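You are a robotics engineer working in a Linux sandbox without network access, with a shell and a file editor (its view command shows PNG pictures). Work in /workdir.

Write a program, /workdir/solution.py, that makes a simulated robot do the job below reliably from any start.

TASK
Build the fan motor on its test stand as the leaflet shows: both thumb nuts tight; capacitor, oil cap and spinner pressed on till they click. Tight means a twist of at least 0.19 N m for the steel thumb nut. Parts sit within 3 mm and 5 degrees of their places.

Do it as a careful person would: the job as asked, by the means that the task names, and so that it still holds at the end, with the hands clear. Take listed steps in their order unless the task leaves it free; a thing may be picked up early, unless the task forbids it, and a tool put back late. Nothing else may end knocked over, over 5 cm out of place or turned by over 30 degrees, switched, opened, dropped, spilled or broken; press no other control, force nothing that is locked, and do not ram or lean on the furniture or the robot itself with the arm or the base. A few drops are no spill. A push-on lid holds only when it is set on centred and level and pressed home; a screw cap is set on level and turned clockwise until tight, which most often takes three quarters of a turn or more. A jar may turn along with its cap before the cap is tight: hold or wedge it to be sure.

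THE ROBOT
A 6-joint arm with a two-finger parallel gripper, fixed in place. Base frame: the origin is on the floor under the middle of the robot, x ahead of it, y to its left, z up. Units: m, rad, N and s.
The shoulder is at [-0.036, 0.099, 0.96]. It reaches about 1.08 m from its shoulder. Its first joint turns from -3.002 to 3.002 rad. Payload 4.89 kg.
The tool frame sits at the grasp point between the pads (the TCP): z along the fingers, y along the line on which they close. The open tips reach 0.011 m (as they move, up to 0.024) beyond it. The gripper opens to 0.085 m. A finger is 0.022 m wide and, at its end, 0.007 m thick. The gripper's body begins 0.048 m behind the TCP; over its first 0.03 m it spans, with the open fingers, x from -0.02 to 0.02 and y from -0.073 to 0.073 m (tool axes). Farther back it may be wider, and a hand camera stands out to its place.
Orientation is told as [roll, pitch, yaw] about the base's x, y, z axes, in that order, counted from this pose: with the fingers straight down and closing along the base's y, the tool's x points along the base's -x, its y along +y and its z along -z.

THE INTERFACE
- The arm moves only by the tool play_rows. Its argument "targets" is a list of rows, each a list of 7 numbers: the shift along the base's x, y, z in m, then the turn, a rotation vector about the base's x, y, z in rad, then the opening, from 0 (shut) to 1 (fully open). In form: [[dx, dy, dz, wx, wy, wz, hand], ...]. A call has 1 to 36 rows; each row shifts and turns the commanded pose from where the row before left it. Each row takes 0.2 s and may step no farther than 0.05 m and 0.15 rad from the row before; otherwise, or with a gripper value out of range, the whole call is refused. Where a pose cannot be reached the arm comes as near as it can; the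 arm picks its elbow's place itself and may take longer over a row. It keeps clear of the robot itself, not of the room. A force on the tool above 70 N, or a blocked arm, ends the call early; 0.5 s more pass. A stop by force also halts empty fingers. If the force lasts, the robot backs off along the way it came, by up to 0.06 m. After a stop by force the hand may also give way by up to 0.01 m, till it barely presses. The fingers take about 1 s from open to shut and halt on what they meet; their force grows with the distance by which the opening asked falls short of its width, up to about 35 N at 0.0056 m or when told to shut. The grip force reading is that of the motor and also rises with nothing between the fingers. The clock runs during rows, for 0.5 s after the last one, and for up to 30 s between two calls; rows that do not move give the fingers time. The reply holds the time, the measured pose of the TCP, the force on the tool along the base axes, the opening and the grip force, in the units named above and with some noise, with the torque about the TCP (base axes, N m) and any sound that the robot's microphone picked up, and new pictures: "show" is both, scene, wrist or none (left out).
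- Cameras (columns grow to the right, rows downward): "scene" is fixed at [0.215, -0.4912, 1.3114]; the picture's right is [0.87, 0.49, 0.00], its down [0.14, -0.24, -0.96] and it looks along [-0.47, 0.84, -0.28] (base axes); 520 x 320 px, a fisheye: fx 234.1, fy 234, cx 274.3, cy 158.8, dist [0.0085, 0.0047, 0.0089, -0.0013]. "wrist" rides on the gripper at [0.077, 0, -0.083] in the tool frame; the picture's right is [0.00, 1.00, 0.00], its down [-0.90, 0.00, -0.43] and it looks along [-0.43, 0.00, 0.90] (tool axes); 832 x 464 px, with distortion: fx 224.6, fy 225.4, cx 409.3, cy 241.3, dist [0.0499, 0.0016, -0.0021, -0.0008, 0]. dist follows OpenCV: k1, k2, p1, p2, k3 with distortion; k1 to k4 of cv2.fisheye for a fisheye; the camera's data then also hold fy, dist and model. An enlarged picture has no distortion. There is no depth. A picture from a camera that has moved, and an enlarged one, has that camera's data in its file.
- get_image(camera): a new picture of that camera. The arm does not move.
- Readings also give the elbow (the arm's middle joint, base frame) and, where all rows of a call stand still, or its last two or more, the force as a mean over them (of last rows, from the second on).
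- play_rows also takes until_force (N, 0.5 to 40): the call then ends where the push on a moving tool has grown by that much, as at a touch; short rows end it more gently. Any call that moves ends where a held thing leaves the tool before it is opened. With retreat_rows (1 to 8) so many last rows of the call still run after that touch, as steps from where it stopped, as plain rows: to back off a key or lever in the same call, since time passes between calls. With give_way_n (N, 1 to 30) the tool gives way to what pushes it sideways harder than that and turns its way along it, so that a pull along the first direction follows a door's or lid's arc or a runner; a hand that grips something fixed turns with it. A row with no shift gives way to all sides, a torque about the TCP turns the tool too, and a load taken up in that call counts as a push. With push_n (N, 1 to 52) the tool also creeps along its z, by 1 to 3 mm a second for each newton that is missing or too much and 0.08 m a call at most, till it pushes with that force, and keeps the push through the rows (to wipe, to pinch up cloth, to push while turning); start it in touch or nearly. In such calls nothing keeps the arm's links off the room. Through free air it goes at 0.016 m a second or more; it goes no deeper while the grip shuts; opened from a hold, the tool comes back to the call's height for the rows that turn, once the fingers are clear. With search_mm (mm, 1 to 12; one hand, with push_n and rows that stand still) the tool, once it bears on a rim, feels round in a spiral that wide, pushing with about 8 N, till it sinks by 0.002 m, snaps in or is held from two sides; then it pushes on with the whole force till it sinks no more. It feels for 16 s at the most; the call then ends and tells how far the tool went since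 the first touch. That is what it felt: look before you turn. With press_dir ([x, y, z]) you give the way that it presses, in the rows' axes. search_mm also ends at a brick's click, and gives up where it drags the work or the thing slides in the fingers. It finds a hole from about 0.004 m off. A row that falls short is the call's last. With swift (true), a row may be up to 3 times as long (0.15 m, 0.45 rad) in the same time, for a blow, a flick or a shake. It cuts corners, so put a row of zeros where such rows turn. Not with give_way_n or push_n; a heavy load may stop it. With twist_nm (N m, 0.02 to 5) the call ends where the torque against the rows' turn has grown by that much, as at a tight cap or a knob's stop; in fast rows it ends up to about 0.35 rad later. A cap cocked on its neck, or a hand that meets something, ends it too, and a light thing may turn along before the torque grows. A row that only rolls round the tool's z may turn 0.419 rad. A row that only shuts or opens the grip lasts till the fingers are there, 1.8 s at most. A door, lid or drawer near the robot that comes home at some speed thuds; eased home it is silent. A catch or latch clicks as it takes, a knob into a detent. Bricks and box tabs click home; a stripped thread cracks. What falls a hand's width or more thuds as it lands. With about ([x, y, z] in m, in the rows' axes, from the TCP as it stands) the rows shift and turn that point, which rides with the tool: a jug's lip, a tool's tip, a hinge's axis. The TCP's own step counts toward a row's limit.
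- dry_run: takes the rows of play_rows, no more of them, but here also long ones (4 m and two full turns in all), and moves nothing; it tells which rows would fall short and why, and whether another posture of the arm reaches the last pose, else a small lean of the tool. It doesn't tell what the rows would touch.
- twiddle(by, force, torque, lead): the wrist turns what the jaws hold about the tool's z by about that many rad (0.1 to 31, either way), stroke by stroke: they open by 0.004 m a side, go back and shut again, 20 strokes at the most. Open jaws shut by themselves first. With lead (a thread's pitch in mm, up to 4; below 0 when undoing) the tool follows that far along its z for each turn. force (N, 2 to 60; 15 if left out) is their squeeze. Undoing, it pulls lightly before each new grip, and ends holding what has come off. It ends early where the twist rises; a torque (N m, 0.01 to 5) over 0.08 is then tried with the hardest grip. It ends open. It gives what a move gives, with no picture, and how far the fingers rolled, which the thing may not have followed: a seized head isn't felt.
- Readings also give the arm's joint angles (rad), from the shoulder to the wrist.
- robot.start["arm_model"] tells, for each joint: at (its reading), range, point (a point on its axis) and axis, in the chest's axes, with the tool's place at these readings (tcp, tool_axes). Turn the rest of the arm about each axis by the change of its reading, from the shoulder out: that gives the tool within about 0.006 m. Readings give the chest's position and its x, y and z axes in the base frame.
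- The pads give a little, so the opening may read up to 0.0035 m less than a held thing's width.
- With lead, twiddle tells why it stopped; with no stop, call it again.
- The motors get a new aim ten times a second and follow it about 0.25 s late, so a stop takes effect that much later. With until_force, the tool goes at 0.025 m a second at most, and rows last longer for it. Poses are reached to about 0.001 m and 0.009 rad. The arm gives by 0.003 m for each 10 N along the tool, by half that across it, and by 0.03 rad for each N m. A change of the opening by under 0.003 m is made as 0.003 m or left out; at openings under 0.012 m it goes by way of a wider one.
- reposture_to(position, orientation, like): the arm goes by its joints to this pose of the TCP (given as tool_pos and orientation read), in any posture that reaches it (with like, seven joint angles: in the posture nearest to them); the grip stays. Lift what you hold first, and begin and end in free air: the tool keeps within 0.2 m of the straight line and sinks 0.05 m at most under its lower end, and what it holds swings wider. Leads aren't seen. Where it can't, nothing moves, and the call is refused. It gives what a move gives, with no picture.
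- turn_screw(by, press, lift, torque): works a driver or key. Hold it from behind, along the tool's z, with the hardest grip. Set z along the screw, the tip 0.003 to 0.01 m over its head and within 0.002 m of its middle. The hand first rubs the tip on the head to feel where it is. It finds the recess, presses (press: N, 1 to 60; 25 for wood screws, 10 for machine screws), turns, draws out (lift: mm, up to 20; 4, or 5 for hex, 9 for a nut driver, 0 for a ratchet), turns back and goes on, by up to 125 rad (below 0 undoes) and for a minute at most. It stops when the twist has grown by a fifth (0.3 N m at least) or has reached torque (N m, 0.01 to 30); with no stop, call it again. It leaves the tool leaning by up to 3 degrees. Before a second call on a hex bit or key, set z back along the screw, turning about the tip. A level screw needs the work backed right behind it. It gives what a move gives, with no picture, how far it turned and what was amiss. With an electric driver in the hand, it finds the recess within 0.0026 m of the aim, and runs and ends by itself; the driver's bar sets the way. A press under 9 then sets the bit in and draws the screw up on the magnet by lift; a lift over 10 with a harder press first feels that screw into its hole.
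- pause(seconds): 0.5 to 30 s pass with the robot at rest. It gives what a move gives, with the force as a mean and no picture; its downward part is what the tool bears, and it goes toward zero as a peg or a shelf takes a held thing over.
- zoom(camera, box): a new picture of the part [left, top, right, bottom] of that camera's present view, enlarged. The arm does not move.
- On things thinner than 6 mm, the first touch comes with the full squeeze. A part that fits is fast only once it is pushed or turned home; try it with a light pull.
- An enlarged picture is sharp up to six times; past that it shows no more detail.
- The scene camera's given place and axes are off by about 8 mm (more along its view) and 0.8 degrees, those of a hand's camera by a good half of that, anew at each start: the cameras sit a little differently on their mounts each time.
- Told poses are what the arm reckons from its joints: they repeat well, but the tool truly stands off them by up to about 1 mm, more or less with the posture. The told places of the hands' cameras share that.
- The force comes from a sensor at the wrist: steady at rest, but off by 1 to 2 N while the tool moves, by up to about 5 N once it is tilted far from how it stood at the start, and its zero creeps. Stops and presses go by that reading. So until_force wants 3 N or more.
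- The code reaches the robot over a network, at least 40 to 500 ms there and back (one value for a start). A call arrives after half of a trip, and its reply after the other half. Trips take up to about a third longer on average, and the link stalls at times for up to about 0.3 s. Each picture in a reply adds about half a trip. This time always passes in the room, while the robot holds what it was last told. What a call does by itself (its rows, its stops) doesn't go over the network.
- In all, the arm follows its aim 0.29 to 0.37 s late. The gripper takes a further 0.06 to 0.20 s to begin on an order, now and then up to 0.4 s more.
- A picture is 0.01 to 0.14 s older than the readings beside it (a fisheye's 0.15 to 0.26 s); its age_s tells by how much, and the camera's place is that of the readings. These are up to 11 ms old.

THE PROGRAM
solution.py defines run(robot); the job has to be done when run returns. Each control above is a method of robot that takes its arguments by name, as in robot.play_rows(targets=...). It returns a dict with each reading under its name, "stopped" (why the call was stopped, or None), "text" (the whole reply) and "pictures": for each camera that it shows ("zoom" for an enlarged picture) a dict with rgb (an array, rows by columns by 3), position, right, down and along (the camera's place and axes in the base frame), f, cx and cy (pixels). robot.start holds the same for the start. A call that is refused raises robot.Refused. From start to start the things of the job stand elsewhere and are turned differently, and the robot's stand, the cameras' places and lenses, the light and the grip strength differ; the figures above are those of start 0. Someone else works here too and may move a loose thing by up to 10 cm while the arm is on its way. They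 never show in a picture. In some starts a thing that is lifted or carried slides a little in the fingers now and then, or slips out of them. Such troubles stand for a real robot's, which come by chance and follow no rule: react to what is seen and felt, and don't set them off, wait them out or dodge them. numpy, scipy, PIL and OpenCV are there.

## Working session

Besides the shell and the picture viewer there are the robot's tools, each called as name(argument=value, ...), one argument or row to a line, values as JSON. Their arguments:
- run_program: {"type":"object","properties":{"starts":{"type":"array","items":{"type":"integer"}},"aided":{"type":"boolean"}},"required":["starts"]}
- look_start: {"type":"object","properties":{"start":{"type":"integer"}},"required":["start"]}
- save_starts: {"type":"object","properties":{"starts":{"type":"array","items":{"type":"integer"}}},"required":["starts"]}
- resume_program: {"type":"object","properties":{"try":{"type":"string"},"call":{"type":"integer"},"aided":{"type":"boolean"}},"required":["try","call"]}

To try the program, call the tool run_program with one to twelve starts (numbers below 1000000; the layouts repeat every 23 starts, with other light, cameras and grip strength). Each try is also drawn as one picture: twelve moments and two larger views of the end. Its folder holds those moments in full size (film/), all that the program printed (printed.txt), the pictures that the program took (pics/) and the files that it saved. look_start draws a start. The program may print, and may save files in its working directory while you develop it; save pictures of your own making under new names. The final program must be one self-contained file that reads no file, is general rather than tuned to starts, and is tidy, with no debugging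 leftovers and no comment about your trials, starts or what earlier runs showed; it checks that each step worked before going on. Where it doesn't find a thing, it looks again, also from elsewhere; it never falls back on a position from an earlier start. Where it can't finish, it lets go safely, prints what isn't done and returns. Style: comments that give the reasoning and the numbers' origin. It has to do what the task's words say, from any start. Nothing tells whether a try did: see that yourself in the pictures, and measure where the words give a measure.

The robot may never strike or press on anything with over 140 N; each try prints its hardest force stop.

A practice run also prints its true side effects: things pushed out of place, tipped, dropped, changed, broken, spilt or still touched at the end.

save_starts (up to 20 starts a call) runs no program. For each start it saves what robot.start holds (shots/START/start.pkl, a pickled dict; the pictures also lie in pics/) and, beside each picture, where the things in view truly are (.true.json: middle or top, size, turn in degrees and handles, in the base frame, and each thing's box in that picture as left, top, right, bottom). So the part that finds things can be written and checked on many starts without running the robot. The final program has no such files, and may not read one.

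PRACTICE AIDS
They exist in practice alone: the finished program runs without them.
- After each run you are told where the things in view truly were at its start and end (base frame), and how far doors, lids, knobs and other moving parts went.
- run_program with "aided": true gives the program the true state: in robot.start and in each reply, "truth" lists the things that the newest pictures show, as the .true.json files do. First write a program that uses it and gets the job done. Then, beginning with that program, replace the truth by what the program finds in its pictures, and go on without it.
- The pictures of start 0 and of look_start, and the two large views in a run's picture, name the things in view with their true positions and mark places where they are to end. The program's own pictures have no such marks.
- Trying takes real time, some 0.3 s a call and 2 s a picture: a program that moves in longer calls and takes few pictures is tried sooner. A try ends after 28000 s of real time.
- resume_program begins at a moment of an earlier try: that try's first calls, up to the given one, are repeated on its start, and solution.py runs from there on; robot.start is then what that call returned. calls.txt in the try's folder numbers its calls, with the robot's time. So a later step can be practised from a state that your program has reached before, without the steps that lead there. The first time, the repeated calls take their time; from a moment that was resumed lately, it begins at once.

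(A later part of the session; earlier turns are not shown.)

```bash
cd /workdir && cat src/85_carry.py && cat build.sh && diff -r dev/src_cand3 src | head -300
```

```text
# ------------------------------------------------------------------- carrying

def stillness(shape, before, after):
    """The share of a held part's edges that two (view, pose) sights show in the same place."""
    edges, found = visible_edges(before[0], shape, before[1]), []
    if len(edges[0]) < 8:
        return 0.0
    for view, T in (before, after):
        points, pixels, normals, length = outline_in(view, T, *edges)
        scale = view.scale(points)
        off, clear = nearest_edge(view, pixels, normals, int(1 * MM * scale.mean()) + 1)
        found.append((off / scale, clear))
    (first, clear), (second, still_clear) = found
    # Between the pads a part can only move up or down in the picture. An edge that has faded
    # tells little, since light and background change on the way.
    weight = clear * length * abs(normals[:, 1])
    return weight @ (still_clear * (abs(first - second) < 0.3 * MM)) / max(weight @ (0.8 * still_clear + 0.2), 1e-9)


class Carrier:
    """Takes a part, carries it, and keeps track of how it sits between the fingers."""

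    def __init__(self, work):
        self.work, self.arm = work, work.arm
        self.thing = self.move = self.sight = None
        self.held = None    # the part's pose in the tool frame, while there is one

    @property
    def part(self):
        return self.arm.tool @ self.held

    def take(self, thing, move):
        """Grips a part and lifts it."""
        work, arm, kind, grip = self.work, self.arm, thing.kind, move.grip
        grasp, thing.missed = inv(move.start) @ move.pick, True
        work.travel(pose(p=0.028 * way_out(move.pick)) @ move.start @ grasp, grip.opening)
        # A last look, since someone may have moved it meanwhile.
        view = work.snap(at(thing.pose, kind.shape.middle), kind.shape.radius + 0.012)
        play = play_of(kind.shape, move.start, thing.centre, np.diag([1, 1, 0.1]) * MM, [0.5 * DEG * UP])
        T, support = fit_edges(kind.shape, move.start, [view], 2 * MM, play,
                               screens(thing.centre, kind.shape.radius, work.others(thing)))
        if support < 0.55 * min(thing.support, kind.clear) or np.linalg.norm((T - move.start)[:3, 3]) > 2.5 * MM:
            raise Mishap(f"the {kind.name} is not where it was")
        self.thing, self.move, self.sight = thing, move, None
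        arm.follow(T @ grasp, step=0.004, until_force=6)
        if np.linalg.norm((arm.tool - T @ grasp)[:3, 3]) > 2.5 * MM:
            self.give_up("the fingers met something")
        arm.grip(grip.shut)
        if not self.holding or arm.width > grip.width + 2.5 * MM:
            self.give_up("the fingers did not close on it as they should")
        # The pads centre and square the part; along them it stays where it lay.
        self.held, thing.missed = inv(grasp), False
        self.held[[0, 2], 3] += (inv(arm.tool) @ T @ grasp)[[0, 2], 3]
        if not self.see_hold():
            self.give_up("it cannot be made out between the fingers")
        # No part weighs near 15 N; a pull as great is one that is caught.
        if not self.carry([shift(z=0.03) @ arm.tool], 0.005, until_force=15):
            self.give_up("it does not come free")

    @property
    def holding(self):
        """Even felt pushes the pads back with 3 N; empty fingers at rest read none, unless they are shut."""
        width = self.move.grip.width
        return self.arm.width > max(width - 5.5 * MM, width / 2) and self.arm.reading["finger_force"] > 1

    def has_room(self, *poses):
        """Whether the hand can bring the part to these poses as it now sits between the fingers."""
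        tools = np.array(poses) @ inv(self.held)
        return np.isfinite(self.work.terrain(self.thing).rate(tools, self.move.grip.hand.lots, 0.012)).all()

    def let_go(self):
        """Opens the fingers and draws them off the part."""
        arm = self.arm
        if self.held is not None:
            self.thing.pose, self.held = self.part, None
        arm.grip(self.move.grip.opening)
        arm.follow(pose(p=0.02 * way_out(arm.tool)) @ arm.tool, step=0.008)

    def give_up(self, why):
        self.let_go()
        raise Mishap(f"{self.thing.kind.name}: {why}")

    def check(self):
        if not self.holding:
            self.give_up("it slipped out of the fingers")

    def carry(self, stations, step=0.03, **options):
        """Follows stations with the part; tells whether the arm went all the way."""
        went = self.arm.follow(*stations, step=step, **options)
        self.check()
        return went

    def bring(self, goal):
        """Carries the part to a pose in free air; tells whether it can be made out there."""
        load = [apply(self.held, self.thing.kind.shape.sparse)]
        target = self.arm.kin.drawn_in(goal @ inv(self.held), 0.003)
        for _ in range(3):
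            if all(self.carry(leg) for leg in self.work.route(target, load, self.thing)):
                return self.see_hold()
        raise Mishap("the arm stopped on its way: " + self.arm.reading["stopped"])

    def see_hold(self):
        """Measures how the part sits between the pads; tells whether it could be made out.

        One view tells little about depth, so the part counts as lying where the grasp put it
        unless the picture has changed or fits badly. Only then may it have slid or turned.
        """
        kind, grip = self.thing.kind, self.move.grip
        view = self.work.snap(at(self.part, kind.shape.middle), kind.shape.radius + 0.014)
        tool, squash = view.told @ inv(CAMERA), grip.squash(self.arm.width)
        start, pivot = tool @ self.held @ squash, at(tool, [0, 0, tip_reach(grip.width) - 5 * MM])
        (x, y, z), down = tool[:3, :3].T, -way_out(tool)
        if self.sight and stillness(kind.shape, self.sight, (view, start)) > 0.5:
            return True

        def fit(slide, pitch, shifts, turns):
            T = pose(turn(pitch * DEG * y), pivot + slide * MM * down) @ shift(*-pivot) @ start
            turns = np.array(turns + [2 * T[:3, 2]] * (not grip.length)) * DEG
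            return fit_edges(kind.shape, T, [view], 2.5 * MM,
                             play_of(kind.shape, T, pivot, np.array([0.3 * y, *shifts]) * MM, turns))

        support = 0
        if not self.sight:
            lay_askew = angle(self.move.start[:3, 2], UP) > 1e-3
            T, support = fit(0, 0, [0.4 * x, 0.3 * z], [(2.5 if lay_askew else 0.7) * y, 0.7 * x])
        if support < 0.5 * kind.clear:
            # A plain slide under its weight is likelier than a turn, which has to fit clearly better.
            # A part whose weight hangs well outside the pads can swing far, about any point of them.
            hangs = np.linalg.norm(at(start, kind.core) - pivot) > 0.02
            slid = [fit(slide, 0, [0.2 * x, 2 * down], [y, x]) for slide in (0, 3, 6, 9, 13)]
            turned = [fit(slide, pitch, np.array([x, z, 2 * down]) * max(abs(pitch) / 18, 1), [5 * y, 3 * x])
                      for slide in (0, 3, 6, 10) for pitch in (range(-66, 67, 6) if hangs else (0, -8, 8, -18, 18))]
            T, support = max(slid + [(T, support - 0.08) for T, support in turned], key=lambda found: found[1])
        if support > 0.45 * kind.clear:
            self.held, self.sight = inv(tool) @ T @ inv(squash), (view, T)
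        return support > 0.45 * kind.clear

    def set_down(self, goal):
        """Puts the part down on the bench, by touch."""
        self.bring(shift(z=0.015) @ goal)
        self.carry([shift(z=0.008) @ goal @ inv(self.held)], 0.002, until_force=4)
        self.arm.lower((self.part - goal)[2, 3] + 2 * MM, 3.5)
        self.let_go()

    def put_away(self):
        """Frees the hand of a part that it still holds: on bare bench, or else where it came from."""
        if self.held is not None:
            terrain, self.thing.pose = self.work.terrain(self.thing), self.part
            choices = [(12, self.move.start)]
            for poses, price in stopovers(terrain, self.thing):
                tools = poses @ inv(self.held)
                cost = price + terrain.rate(tools, self.move.grip.hand.lots, 0.03) + 12 * abs(tools[:, 2, 1])
                choices.append((cost.min(), poses[cost.argmin()]))
            self.set_down(min(choices, key=lambda choice: choice[0])[1])


#!/bin/bash
# usage: build.sh [extra dev files]
cd /workdir; cat src/*.py "$@" > solution.py
diff -r dev/src_cand3/55_find.py src/55_find.py
62c62,63
<         # Glare has no colour: it is steel, paper or pale pine, whatever the cast makes of it.
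---
>         # Glare has no colour: it is steel or white, whatever the cast makes of it. Pine in glare
>         # seems white as well, but its blue stays far from the top of the scale.
63a65
>         glare = rgb[..., 1] > 248
65c67,68
<         masks["pine"] |= pale
---
>         masks["white"] = np.where(glare, least > 215, masks["white"])
>         masks["pine"] |= pale | glare & (least < 245)
354,355c357,360
<         """On the mat no bench shows around it, so there the edges alone must vouch for it."""
<         twins = [t for t in self.known if np.linalg.norm(t.centre - thing.centre) < thing.kind.patch]
---
>         """On the mat or in the motor no bench shows around it, so there the edges alone must vouch
>         for it. They do not if they may be those of a loose part, or of a fitted one of its kind."""
>         twins = [t for t in self.known if np.linalg.norm(t.centre - thing.centre) < thing.kind.patch
>                  and (t.kind is thing.kind or not t.fitted)]
diff -r dev/src_cand3/60_room.py src/60_room.py
45a46
>         # So is glare on the boards and the fan, but their heights are known.
48c49,51
<         tall = agreed(lambda v, paint: search.backdrop[v] & ~paint["teal"] & (v.rgb > bright).all(2), 0.012)
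---
>         known = np.vstack([thing.skin for thing in search.known if thing.kind in (STAND, FAN, *BOARDS)])
>         tall = agreed(lambda v, paint: search.backdrop[v] & (v.rgb > bright).all(2)
>                       & ~(paint["teal"] | silhouette(v, known, 1 * MM)), 0.012)
diff -r dev/src_cand3/85_carry.py src/85_carry.py
62,63c62,69
<         grip = self.move.grip
<         return self.arm.width > max(grip.shut + 0.5 * MM, grip.width - 5.5 * MM, grip.width / 2)
---
>         """Even felt pushes the pads back with 3 N; empty fingers at rest read none, unless they are shut."""
>         width = self.move.grip.width
>         return self.arm.width > max(width - 5.5 * MM, width / 2) and self.arm.reading["finger_force"] > 1
> 
>     def has_room(self, *poses):
>         """Whether the hand can bring the part to these poses as it now sits between the fingers."""
>         tools = np.array(poses) @ inv(self.held)
>         return np.isfinite(self.work.terrain(self.thing).rate(tools, self.move.grip.hand.lots, 0.012)).all()
121a128,129
>             # A part whose weight hangs well outside the pads can swing far, about any point of them.
>             hangs = np.linalg.norm(at(start, kind.core) - pivot) > 0.02
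123,124c131,132
<             turned = [fit(slide, pitch, [x, z, 2 * down], [5 * y, 3 * x])
<                       for slide in (0, 3, 6, 10) for pitch in (0, -8, 8, -18, 18)]
---
>             turned = [fit(slide, pitch, np.array([x, z, 2 * down]) * max(abs(pitch) / 18, 1), [5 * y, 3 * x])
>                       for slide in (0, 3, 6, 10) for pitch in (range(-66, 67, 6) if hangs else (0, -8, 8, -18, 18))]
diff -r dev/src_cand3/90_build.py src/90_build.py
63,64c63,71
<         if not carrier.bring(shift(z=0.012) @ above):
<             raise Mishap(f"{step.kind.name}: it cannot be made out between the fingers")
---
>         for _ in range(3):
>             held = carrier.held
>             if not carrier.bring(shift(z=0.012) @ above):
>                 raise Mishap(f"{step.kind.name}: it cannot be made out between the fingers")
>             if np.linalg.norm(rotvec((inv(held) @ carrier.held)[:3, :3])) < 6 * DEG:
>                 break
>             # It has swung in the fingers. The hand turns to make up for that, and looks again.
>             if not carrier.has_room(above, goal):
>                 raise Mishap(f"{step.kind.name}: it has swung too far in the fingers")
84c91,92
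<                 self.push_home((carrier.part - goal)[2, 3], (12, 30))
---
>                 # If the part has slid, the fingers may meet the motor first; it is then pressed from above.
>                 self.push_home((carrier.part - goal)[2, 3], (12, 30) if carrier.has_room(goal) else (12,))
```

```bash
cd /workdir && cat tr.sh && ls runs | tail -30 && cat src/20_arm.py && grep -n -i "stop" runs/046_*2111*/printed.txt | head -40
```

```text
#!/bin/bash
# usage: tr.sh rundir [fromstep [tostep]]  (compact trace)
python3 - "$@" <<'PY'
import sys,re
L=open('/workdir/runs/%s/trace.txt'%sys.argv[1]).read().split('\n')
a=int(sys.argv[2]) if len(sys.argv)>2 else -1; b=int(sys.argv[3]) if len(sys.argv)>3 else 99
step=-1; out=[]
for l in L:
    if l.startswith('STEP'): step=int(l.split()[1])
    if not a<=step<=b or re.match(r'     [a-z]',l): continue
    l=re.sub(r' +',' ',l); l=re.sub(r'stopped in row (\d+): the force on the tool changed.*',r'T\1',l); l=re.sub(r'stopped in row (\d+): the torque grew.*',r'TWIST\1',l)
    l=re.sub(r' cpu\d$','',l).replace('[ ','[').replace(' ]',']').replace('until=','u').replace('| true d','|').replace('see_hold True','hold')
    if 'u3.5' in l and not re.search(r'T\d+$',l) or re.search(r'insert *$',l): continue
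    if 'fit_stand' in l and float(l.split()[3][1:])>.5 and max(abs(float(v)) for v in l.split('[')[1].split(']')[0].split())<.7: continue
    if 'hold still0' in l and 's- ' in l and ('tilt' not in l or abs(float(l.split('tilt ')[1].split()[0])-float(l.split('est ')[1][:-1].split(')')[0]))<2.5): continue
    k='P' if 'push_' in l else 'W' if 'twist=' in l and 'TWIST' not in l else None
    if k and len(out)>1 and out[-1][0]==k and out[-2][0]==k: out[-1]=(k,l,out[-1][2]+1)
    else: out.append((k,l,2))
for k,l,n in out: print(l[:170]+(' (x%d)'%n if n>2 else ''))
PY
044_start1024
044_start1025
044_start1026
044_start1027
044_start1028
044_start1029
044_start1030
044_start1031
044_start1032
044_start1033
044_start1034
044_start1035
045_start1036
045_start1037
045_start1038
045_start1039
045_start1040
045_start1041
045_start1042
045_start1043
045_start1044
045_start1045
045_start1046
045_start1047
046_start1046
046_start2017
046_start2035
046_start2104
046_start2111
046_start2114
# ------------------------------------------------------------------- the arm

FULL_OPENING = 0.0852
STIFFNESS = 3800    # N/m: how hard the arm resists being pushed aside
# The hand camera's nominal pose on the tool, from the robot's description.
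CAMERA = pose(frame([-0.43, 0, 0.9016], [0, 1, 0]), [0.077, 0, -0.083])


def tip_reach(opening):
    """How far the finger tips stand beyond the TCP: they swing on 57 mm links."""
    return np.interp(opening, [0.02, 0.038, 0.05, 0.06, 0.073, FULL_OPENING],
                     [0.0244, 0.0231, 0.0213, 0.0192, 0.0156, 0.0111])


class Kinematics:
    """Closed-form inverse kinematics for the elbow-up, wrist-down posture."""

    def __init__(self, start):
        model = start["arm_model"]
        point = np.array(model["point"]) + start["chest position"]
        axis = np.array(model["axis"])
        tcp = np.array(model["tcp"]) + start["chest position"]
        self.base = point[0]
        self.upper, self.fore = (np.linalg.norm(np.cross(point[k + 1] - point[k], axis[1]))
                                 for k in (2, 3))
        self.offset = (tcp - self.base) @ axis[1]
        self.wrist = abs((tcp - point[4]) @ axis[5])
        self.hand = (tcp - point[5]) @ axis[6]
        self.limits = np.array(model["range"])[[0, 1, 3, 4, 5, 6]]

    def solve(self, T):
        """Joint angles, the reach to spare (m), and the hand's, wrist's and elbow's joints."""
        z = T[..., :3, 2]
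        centre = T[..., :3, 3] - self.hand * z
        rel = centre - self.base
        q1 = np.arctan2(rel[..., 1], rel[..., 0]) - np.arcsin(
            np.minimum(self.offset / np.hypot(rel[..., 0], rel[..., 1]), 1))
        out, side = heading(q1), heading(q1 + np.pi / 2)
        back = unit(np.cross(side, z))
        wrist = centre + self.wrist * back
        r, h = dot(wrist - self.base, out), wrist[..., 2] - self.base[2]
        a, b = self.upper, self.fore
        q3 = np.arccos(np.clip((r * r + h * h - a * a - b * b) / (2 * a * b), -1, 1))
        q2 = np.arctan2(r, h) - np.arctan2(b * np.sin(q3), a + b * np.cos(q3))
        q4 = q2 + q3 + np.arctan2(-back[..., 2], -dot(back, out))
        q6 = np.arctan2(dot(T[..., :3, 0], np.cross(z, back)), dot(T[..., :3, 0], back))
        elbow = self.base + a * (np.sin(q2)[..., None] * out + np.cos(q2)[..., None] * UP)
        joints = np.stack([q1, q2, q3, q4, angle(side, z), q6], -1)
        return joints, a + b - np.hypot(r, h), (centre, wrist, wrist - self.offset * side, elbow)

    def reaches(self, T, spare=0.004):
        joints, left, _ = self.solve(T)
        inside = (joints > self.limits[:, 0] + 0.06) & (joints < self.limits[:, 1] - 0.12)
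        return inside.all(-1) & (left > spare) & (np.sin(joints[..., 4]) > 0.4)

    def with_roll(self, p, z, roll):
        """The tool pose at p that points along z with the last joint at this angle."""
        T = pose(frame(z, np.array([1.0, 0.0, 0.0])), p)
        return T @ spin(roll - self.solve(T)[0][..., 5])

    def drawn_in(self, T, spare=0.006):
        """The same pose, moved toward the shoulder as far as it is out of reach."""
        T = T.copy()
        for _ in range(4):
            lack = np.maximum(spare - self.solve(T)[1], 0)
            T[..., :3, 3] -= 1.1 * lack[..., None] * unit((T[..., :3, 3] - self.base) * [1, 1, 0])
        return T

    def between(self, A, B, step=0.04, swivel=0.12):
        """Poses from A to B; the last joint runs evenly, so it never crosses its stop."""
        roll_a, roll_b = self.solve(A)[0][5], self.solve(B)[0][5]
        sweep = np.hypot(angle(A[:3, 2], B[:3, 2]), roll_b - roll_a)
        span = np.linalg.norm(B[:3, 3] - A[:3, 3])
        count = int(np.ceil(max(span / step, (sweep + 1.6 * span) / swivel, 1e-6)))
        k = np.arange(1, count + 1)[:, None] / count
        path = self.with_roll(A[:3, 3] * (1 - k) + B[:3, 3] * k, A[:3, 2] * (1 - k) + B[:3, 2] * k,
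                              roll_a + k[:, 0] * (roll_b - roll_a))
        path[:-1] = self.drawn_in(path[:-1], min(0.006, self.solve(A)[1], self.solve(B)[1]))
        return path

    def azimuth(self, point):
        rel = np.asarray(point)[..., :2] - self.base[:2]
        return np.arctan2(rel[..., 1], rel[..., 0])


class Arm:
    """Moves the tool. Every move starts from the measured pose, so errors never add up."""

    def __init__(self, robot):
        self.robot = robot
        self.kin = Kinematics(robot.start)
        self.reading = robot.start
        self.opening = FULL_OPENING
        self.clicks = 0

    @property
    def tool(self):
        turned = Rotation.from_euler("xyz", self.reading["orientation"]).as_matrix()
        return pose(turned @ np.diag([-1.0, 1.0, -1.0]), self.reading["tool_pos"])

    @property
    def width(self):
        return self.reading["width"]

    @property
    def force(self):
        return np.array(self.reading["force"])

    def load(self, point):
        """The force on the tool, and the torque on it about a point."""
        return np.array([self.force, self.reading["wrist_torque"] + np.cross(self.tool[:3, 3] - point, self.force)])

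    def row(self, step=(0, 0, 0), swivel=(0, 0, 0)):
        return [*map(float, step), *map(float, swivel), float(min(self.opening / FULL_OPENING, 1))]

    def rows(self, path, start=None):
        rows, last = [], self.tool if start is None else start
        for T in path:
            step, swivel = T[:3, 3] - last[:3, 3], rotvec(T[:3, :3] @ last[:3, :3].T)
            count = 1 + int(max(np.linalg.norm(step) / 0.049, np.linalg.norm(swivel) / 0.148))
            rows += [self.row(step / count, swivel / count)] * count
            last = T
        return rows

    def play(self, rows, **options):
        """Plays rows; tells whether they ran to their end."""
        for k in range(0, len(rows), 36):
            self.reading = self.robot.play_rows(targets=rows[k:k + 36], **options)
            self.clicks += sum(line.startswith("heard") and ("snap" in line or "click" in line)
                               for line in self.reading["text"].splitlines())
            if self.reading["stopped"]:
                return False
        return True

    def follow(self, *stations, step=0.04, **options):
        path, last = [], self.tool
        for T in stations:
            path += list(self.kin.between(last, T, step))
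            last = T
        return not path or self.play(self.rows(path) + [self.row()], **options)

    def nudge(self, move):
        return self.follow(pose(p=move) @ self.tool, step=0.006)

    def lower(self, depth, force):
        """Goes straight down until it meets a force. A stop comes 0.25 s late, so at this
        pace, 4 mm a second, the force overshoots by only some 3 N."""
        count = int(np.ceil(depth / (0.8 * MM)))
        return self.play([self.row(-depth / count * UP)] * count, until_force=force)

    def grip(self, opening):
        self.opening = opening
        self.play([self.row()] * 2)
```

```bash
cd /workdir && cat src/70_steps.py
```

```text
# ---------------------------------------------------------------- the leaflet

class Step:
    """A part and its place on the stand, in mm.

    z: the height of its foot when it is home. entry: the same when it first meets stud, shaft
    or seat. guide: the kind of part that centres it at home. slides: it may be let go this far
    above home, where the hand would meet something, and slides the rest. turns: the last
    stretch, which it is screwed down.
    """

    def __init__(self, kind, z, entry, x=0, y=0, on_shaft=False, guide=None, slides=0, clicks=False, turns=0):
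        self.kind, self.on_shaft, self.guide, self.clicks = kind, on_shaft, guide, clicks
        self.place = shift(x * MM, y * MM, z * MM)
        self.rise, self.slides, self.turns = (entry - z) * MM, slides * MM, turns * MM

    def goals(self, stand):
        """Where the part may be let go, with the costs."""
        above = np.linspace(0, self.slides, int(np.ceil(self.slides / (4 * MM))) + 1)
        return [(stand @ self.place @ shift(z=self.turns + z) @ likenesses(self.kind), (z > 0) + 60 * z)
                for z in above]


ROTOR_STEP = Step(ROTOR, 29.5, 57.5, guide=FELT)
STEPS = (
    Step(CAPACITOR, 13.5, 23.5, *SOCKET, clicks=True),
    *(Step(MOUNT, 13.5, 104, x, slides=16) for x in STUDS),
    Step(REAR, 27.5, 104),
    Step(BEARING, 33.2, 39.5, guide=REAR),
    Step(FELT, 39.5, 47.2, guide=BEARING, slides=2.5),
    Step(STATOR, 45, 97),
    ROTOR_STEP,
    Step(SPACER, 72.5, 150, on_shaft=True, slides=12),
    Step(FRONT, 69.5, 135, on_shaft=True),
    *(Step(NUT, 91, 104, x, turns=5.3) for x in STUDS),
    Step(BEARING, 91, 150, on_shaft=True, guide=FRONT),
    Step(FELT, 97, 150, on_shaft=True, guide=BEARING, slides=2.5),
    Step(CAP, 90.3, 150, on_shaft=True, guide=FELT, clicks=True),
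    Step(FAN, 111.2, 150, on_shaft=True, guide=ROTOR),
    Step(SPINNER, 141, 150, on_shaft=True, guide=ROTOR, clicks=True))
```

```bash
cd /workdir && ./tr.sh 046_start2111 14 14; grep -n "70\|above" runs/046_start2111/calls.txt | head; tail -8 runs/046_start2111/printed.txt
```

```text
STEP 14 oil cap at call 879
 #885 confirm oil cap True s0.76 [582. 303.05 767.31] tilt25.8 yaw5.1 |[0.6 0.6 0.] tilt 26 (est 26)
 #892 hold still- s0.84/0.84 moved [-0.25 0.14 -0.05] [-0.05 -0.1 0.07] |[1. 1.4 -0.1] tilt 26 (est 26)
 #893 take c5.6 w34.3/33.1 ff38 phi6 pick20 place6 goal [0. 0. 90.3] tilt0.0 yaw165.0 last look s0.88
 #896 hold still0.11 s0.72/0.74 moved [0.12 0.01 -3.69] [-0.11 0.71 0.06] |[-0.1 1. 0.4] tilt 1 (est 1)
 #903 t1928 u3.5 [1.09 -0.37 99.02] F [-0.8 -0.4 1.7] Tz0.01 w33.1 T14
 #904 t1930 u3.5 [1.28 -0.42 98.92] F [-0.4 -0.3 1.9] Tz0.01 w33.1 T6
 #905 t1931 push_=4.9 [0.42 0.59 98.82] F [-0.9 -1.2 4.6] Tz0.01 w33.1 
 #907 t1935 push_=4.9 [0.51 0.9 96.22] F [-0.9 0. 0.9] Tz0.00 w33.1  (x3)
 #909 t1940 u12 [0.61 0.15 88.92] F [-1.8 -4.7 9.9] Tz0.01 w33.1 
 #910 t1942 u30 [-1.66 0.09 88.91] F [-1.4 -1.9 0.5] Tz0.01 w33.1 stopped in row 8: the force on the tool passed its limit at 70 N (the 
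 #919 fit_stand v2 s0.66 [-1.15 0.37 0.] tilt0.0 yaw-0.0
 #919 fit_rotor tip [-0.52 0.17 150.07] s0.54 |[-0.3 1.2 -0.1] tilt 1 (est 1)
 #919 seat oil cap 1.5 s0.80 [-0.6 0.08 91.84] tilt0.3 yaw165.0 |[-0.4 0.6 -0.4] tilt 0 (est 0)
 #924 t1970 u12 [-0.83 0.07 107.29] F [-1.6 -1.4 12.9] Tz-0.01 w11.5 heard: snap 
 #925 press
 #932 fit_rotor tip [-0.77 0.09 148.95] s0.48 |[-0.2 1.3 1.] tilt 0 (est 1)
 #932 seat oil cap 0.0 s0.79 [-0.75 0.03 90.3] tilt0.2 yaw165.0 |[-1.1 0.7 0.2] tilt 0 (est 0)
 #932 fit DONE oil cap t1982 mem329
70:70 149.4 s play_rows
81:81 170.4 s play_rows
170:170 364.8 s play_rows
222:222 470.1 s play_rows
269:269 570.8 s play_rows
270:270 572.9 s play_rows
340:340 700.2 s play_rows
341:341 702.0 s play_rows
342:342 703.7 s play_rows
343:343 707.0 s play_rows
the thumb nut bears a twist of 0.23 N m
the thumb nut bears a twist of 0.22 N m
thumb nut fitted
bearing fitted
felt ring fitted
oil cap fitted
fan blade fitted
spinner fitted
```

```bash
cd /workdir && for r in 046_start1046 046_start2017 046_start2035 046_start2104 046_start2114; do echo == $r; ./tr.sh $r 14 14 | tail -12; done
```

```text
== 046_start1046
STEP 14 oil cap at call 1053
 #1058 confirm oil cap True s0.90 [719.99 324.43 769.25] tilt0.0 yaw8.6 |[0. -0.4 -0.8] tilt 0 (est 0)
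 #1065 hold still- s0.81/0.81 moved [0.04 0.15 -0.02] [-0.21 0.06 0.05] |[-0.1 0. 0.2] tilt 0 (est 0)
 #1066 take c4.3 w34.3/34.3 ff26 phi6 pick6 place6 goal [-0. 0. 90.3] tilt0.0 yaw180.0 last look s0.87
 #1077 t2167 u12 [0.58 0.61 91.37] F [0.6 -1.5 10.1] Tz0.01 w34.3 
 #1078 t2171 u30 [0.17 0.25 87.59] F [-1.2 -0.5 20.5] Tz0.05 w34.3 heard: snap 
 #1087 fit_rotor tip [0.06 -0.11 149.07] s0.54 |[-0.1 -0.1 0.6] tilt 0 (est 0)
 #1087 seat oil cap 0.2 s0.80 [0.59 0.3 90.48] tilt0.3 yaw-179.8 |[-0. 0.3 -0.3] tilt 0 (est 0)
 #1087 fit DONE oil cap t2186 mem352
== 046_start2017
STEP 14 oil cap at call 1301
 #1306 confirm oil cap True s0.89 [616.19 405.13 768.59] tilt0.0 yaw7.6 |[-0.2 -0.1 -0.1] tilt 0 (est 0)
 #1313 hold still- s0.84/0.84 moved [0.22 0.08 -0.2] [-0.07 -0.16 0.] |[0.4 -0.7 0.7] tilt 0 (est 0)
 #1314 take c4.1 w34.3/34.3 ff28 phi0 pick0 place0 goal [-0. 0. 90.3] tilt0.0 yaw-0.0 last look s0.89
 #1325 t2486 u12 [0.14 -0.28 90.99] F [-1.1 -1.4 11.4] Tz-0.04 w34.3 
 #1326 t2490 u30 [0.31 -0.14 86.38] F [-0.6 -0.9 23.1] Tz-0.07 w34.3 heard: snap 
 #1334 fit_rotor tip [-0.17 0.15 150.04] s0.42 |[0.2 -0.3 0.] tilt 0 (est 0)
 #1334 seat oil cap 0.2 s0.80 [-0.46 -0.6 90.49] tilt0.3 yaw-0.1 |[-0. 0.1 0.1] tilt 0 (est 0)
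 #1334 fit DONE oil cap t2502 mem367
== 046_start2035
STEP 14 oil cap at call 1208
 #1213 confirm oil cap True s0.88 [720.06 324.04 769.33] tilt0.0 yaw-7.8 |[-0.1 -0. -0.8] tilt 0 (est 0)
 #1220 hold still- s0.87/0.87 moved [0.2 0.09 0.] [0.2 0.16 -0.01] |[-0.4 -0.2 0.2] tilt 0 (est 0)
 #1221 take c4.2 w34.3/33.3 ff26 phi6 pick6 place6 goal [0. -0. 90.3] tilt0.0 yaw180.0 last look s0.90
 #1232 t2316 u12 [0.54 -0.32 90.34] F [-0.3 1. 1.3] Tz0.01 w33.3 heard: snap T9
 #1241 fit_rotor tip [0.08 -0.25 149.1] s0.46 |[0.4 -0.1 0.5] tilt 0 (est 0)
 #1241 seat oil cap 0.2 s0.80 [0.48 -0.06 90.46] tilt0.2 yaw-179.7 |[-0.2 0.1 -0.3] tilt 0 (est 0)
 #1241 fit DONE oil cap t2329 mem336
== 046_start2104
STEP 14 oil cap at call 1044
 #1050 confirm oil cap True s0.88 [719.63 324.22 769.03] tilt0.0 yaw1.5 |[0.4 -0.2 -0.5] tilt 0 (est 0)
 #1057 hold still- s0.85/0.85 moved [0.09 0.13 0.06] [0.11 -0.07 -0.07] |[0.4 0.1 0.6] tilt 0 (est 0)
 #1058 take c4.2 w34.3/33.8 ff21 phi6 pick6 place6 goal [0. 0. 90.3] tilt0.0 yaw180.0 last look s0.89
 #1067 t2002 u3.5 [0.38 0.42 102.94] F [0.1 0.7 0.9] Tz0.00 w33.8 T12
 #1068 t2003 u3.5 [0.39 0.64 102.85] F [0.2 1.1 0.7] Tz0.00 w33.8 T4
 #1069 t2005 push_=3.8 [0.46 0.85 100.53] F [0. 0.3 -0.5] Tz-0.01 w33.8 
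 #1071 t2011 u12 [-0.07 0.45 91.54] F [-1. -0.4 9.7] Tz0.00 w33.8 
 #1072 t2014 u30 [-0.15 0.05 87.37] F [-1.8 1.1 20.] Tz0.10 w33.5 heard: snap 
 #1081 fit_rotor tip [0.38 0.54 149.88] s0.46 |[0.7 -0.6 0.] tilt 0 (est 0)
 #1081 seat oil cap 0.4 s0.77 [0.63 0.65 90.68] tilt0.3 yaw-179.7 |[0. -0.3 -0.3] tilt 0 (est 0)
 #1081 fit DONE oil cap t2028 mem336
== 046_start2114
STEP 14 oil cap at call 853
 #859 confirm oil cap True s0.76 [670.88 284.08 767.68] tilt24.3 yaw-16.0 |[0.6 -0.6 -0.4] tilt 24 (est 24)
 #866 hold still- s0.87/0.87 moved [-0.19 0.25 0.1] [-0.4 -0.15 -0.09] |[0.8 -0.2 -0.3] tilt 25 (est 24)
 #867 take c5.3 w34.3/33.3 ff44 phi6 pick18 place6 goal [0. -0. 90.3] tilt0.0 yaw150.0 last look s0.88
 #878 t1795 u12 [0.42 -0.16 90.67] F [1.4 2.9 0.6] Tz0.03 w33.3 heard: snap T9
 #887 fit_rotor tip [0.14 -0.54 149.01] s0.50 |[0.1 -0.4 0.7] tilt 0 (est 0)
 #887 seat oil cap 0.2 s0.80 [0.28 0.16 90.53] tilt0.3 yaw150.0 |[-0.1 -0.1 -0.3] tilt 0 (est 0)
 #887 fit DONE oil cap t1807 mem336
```

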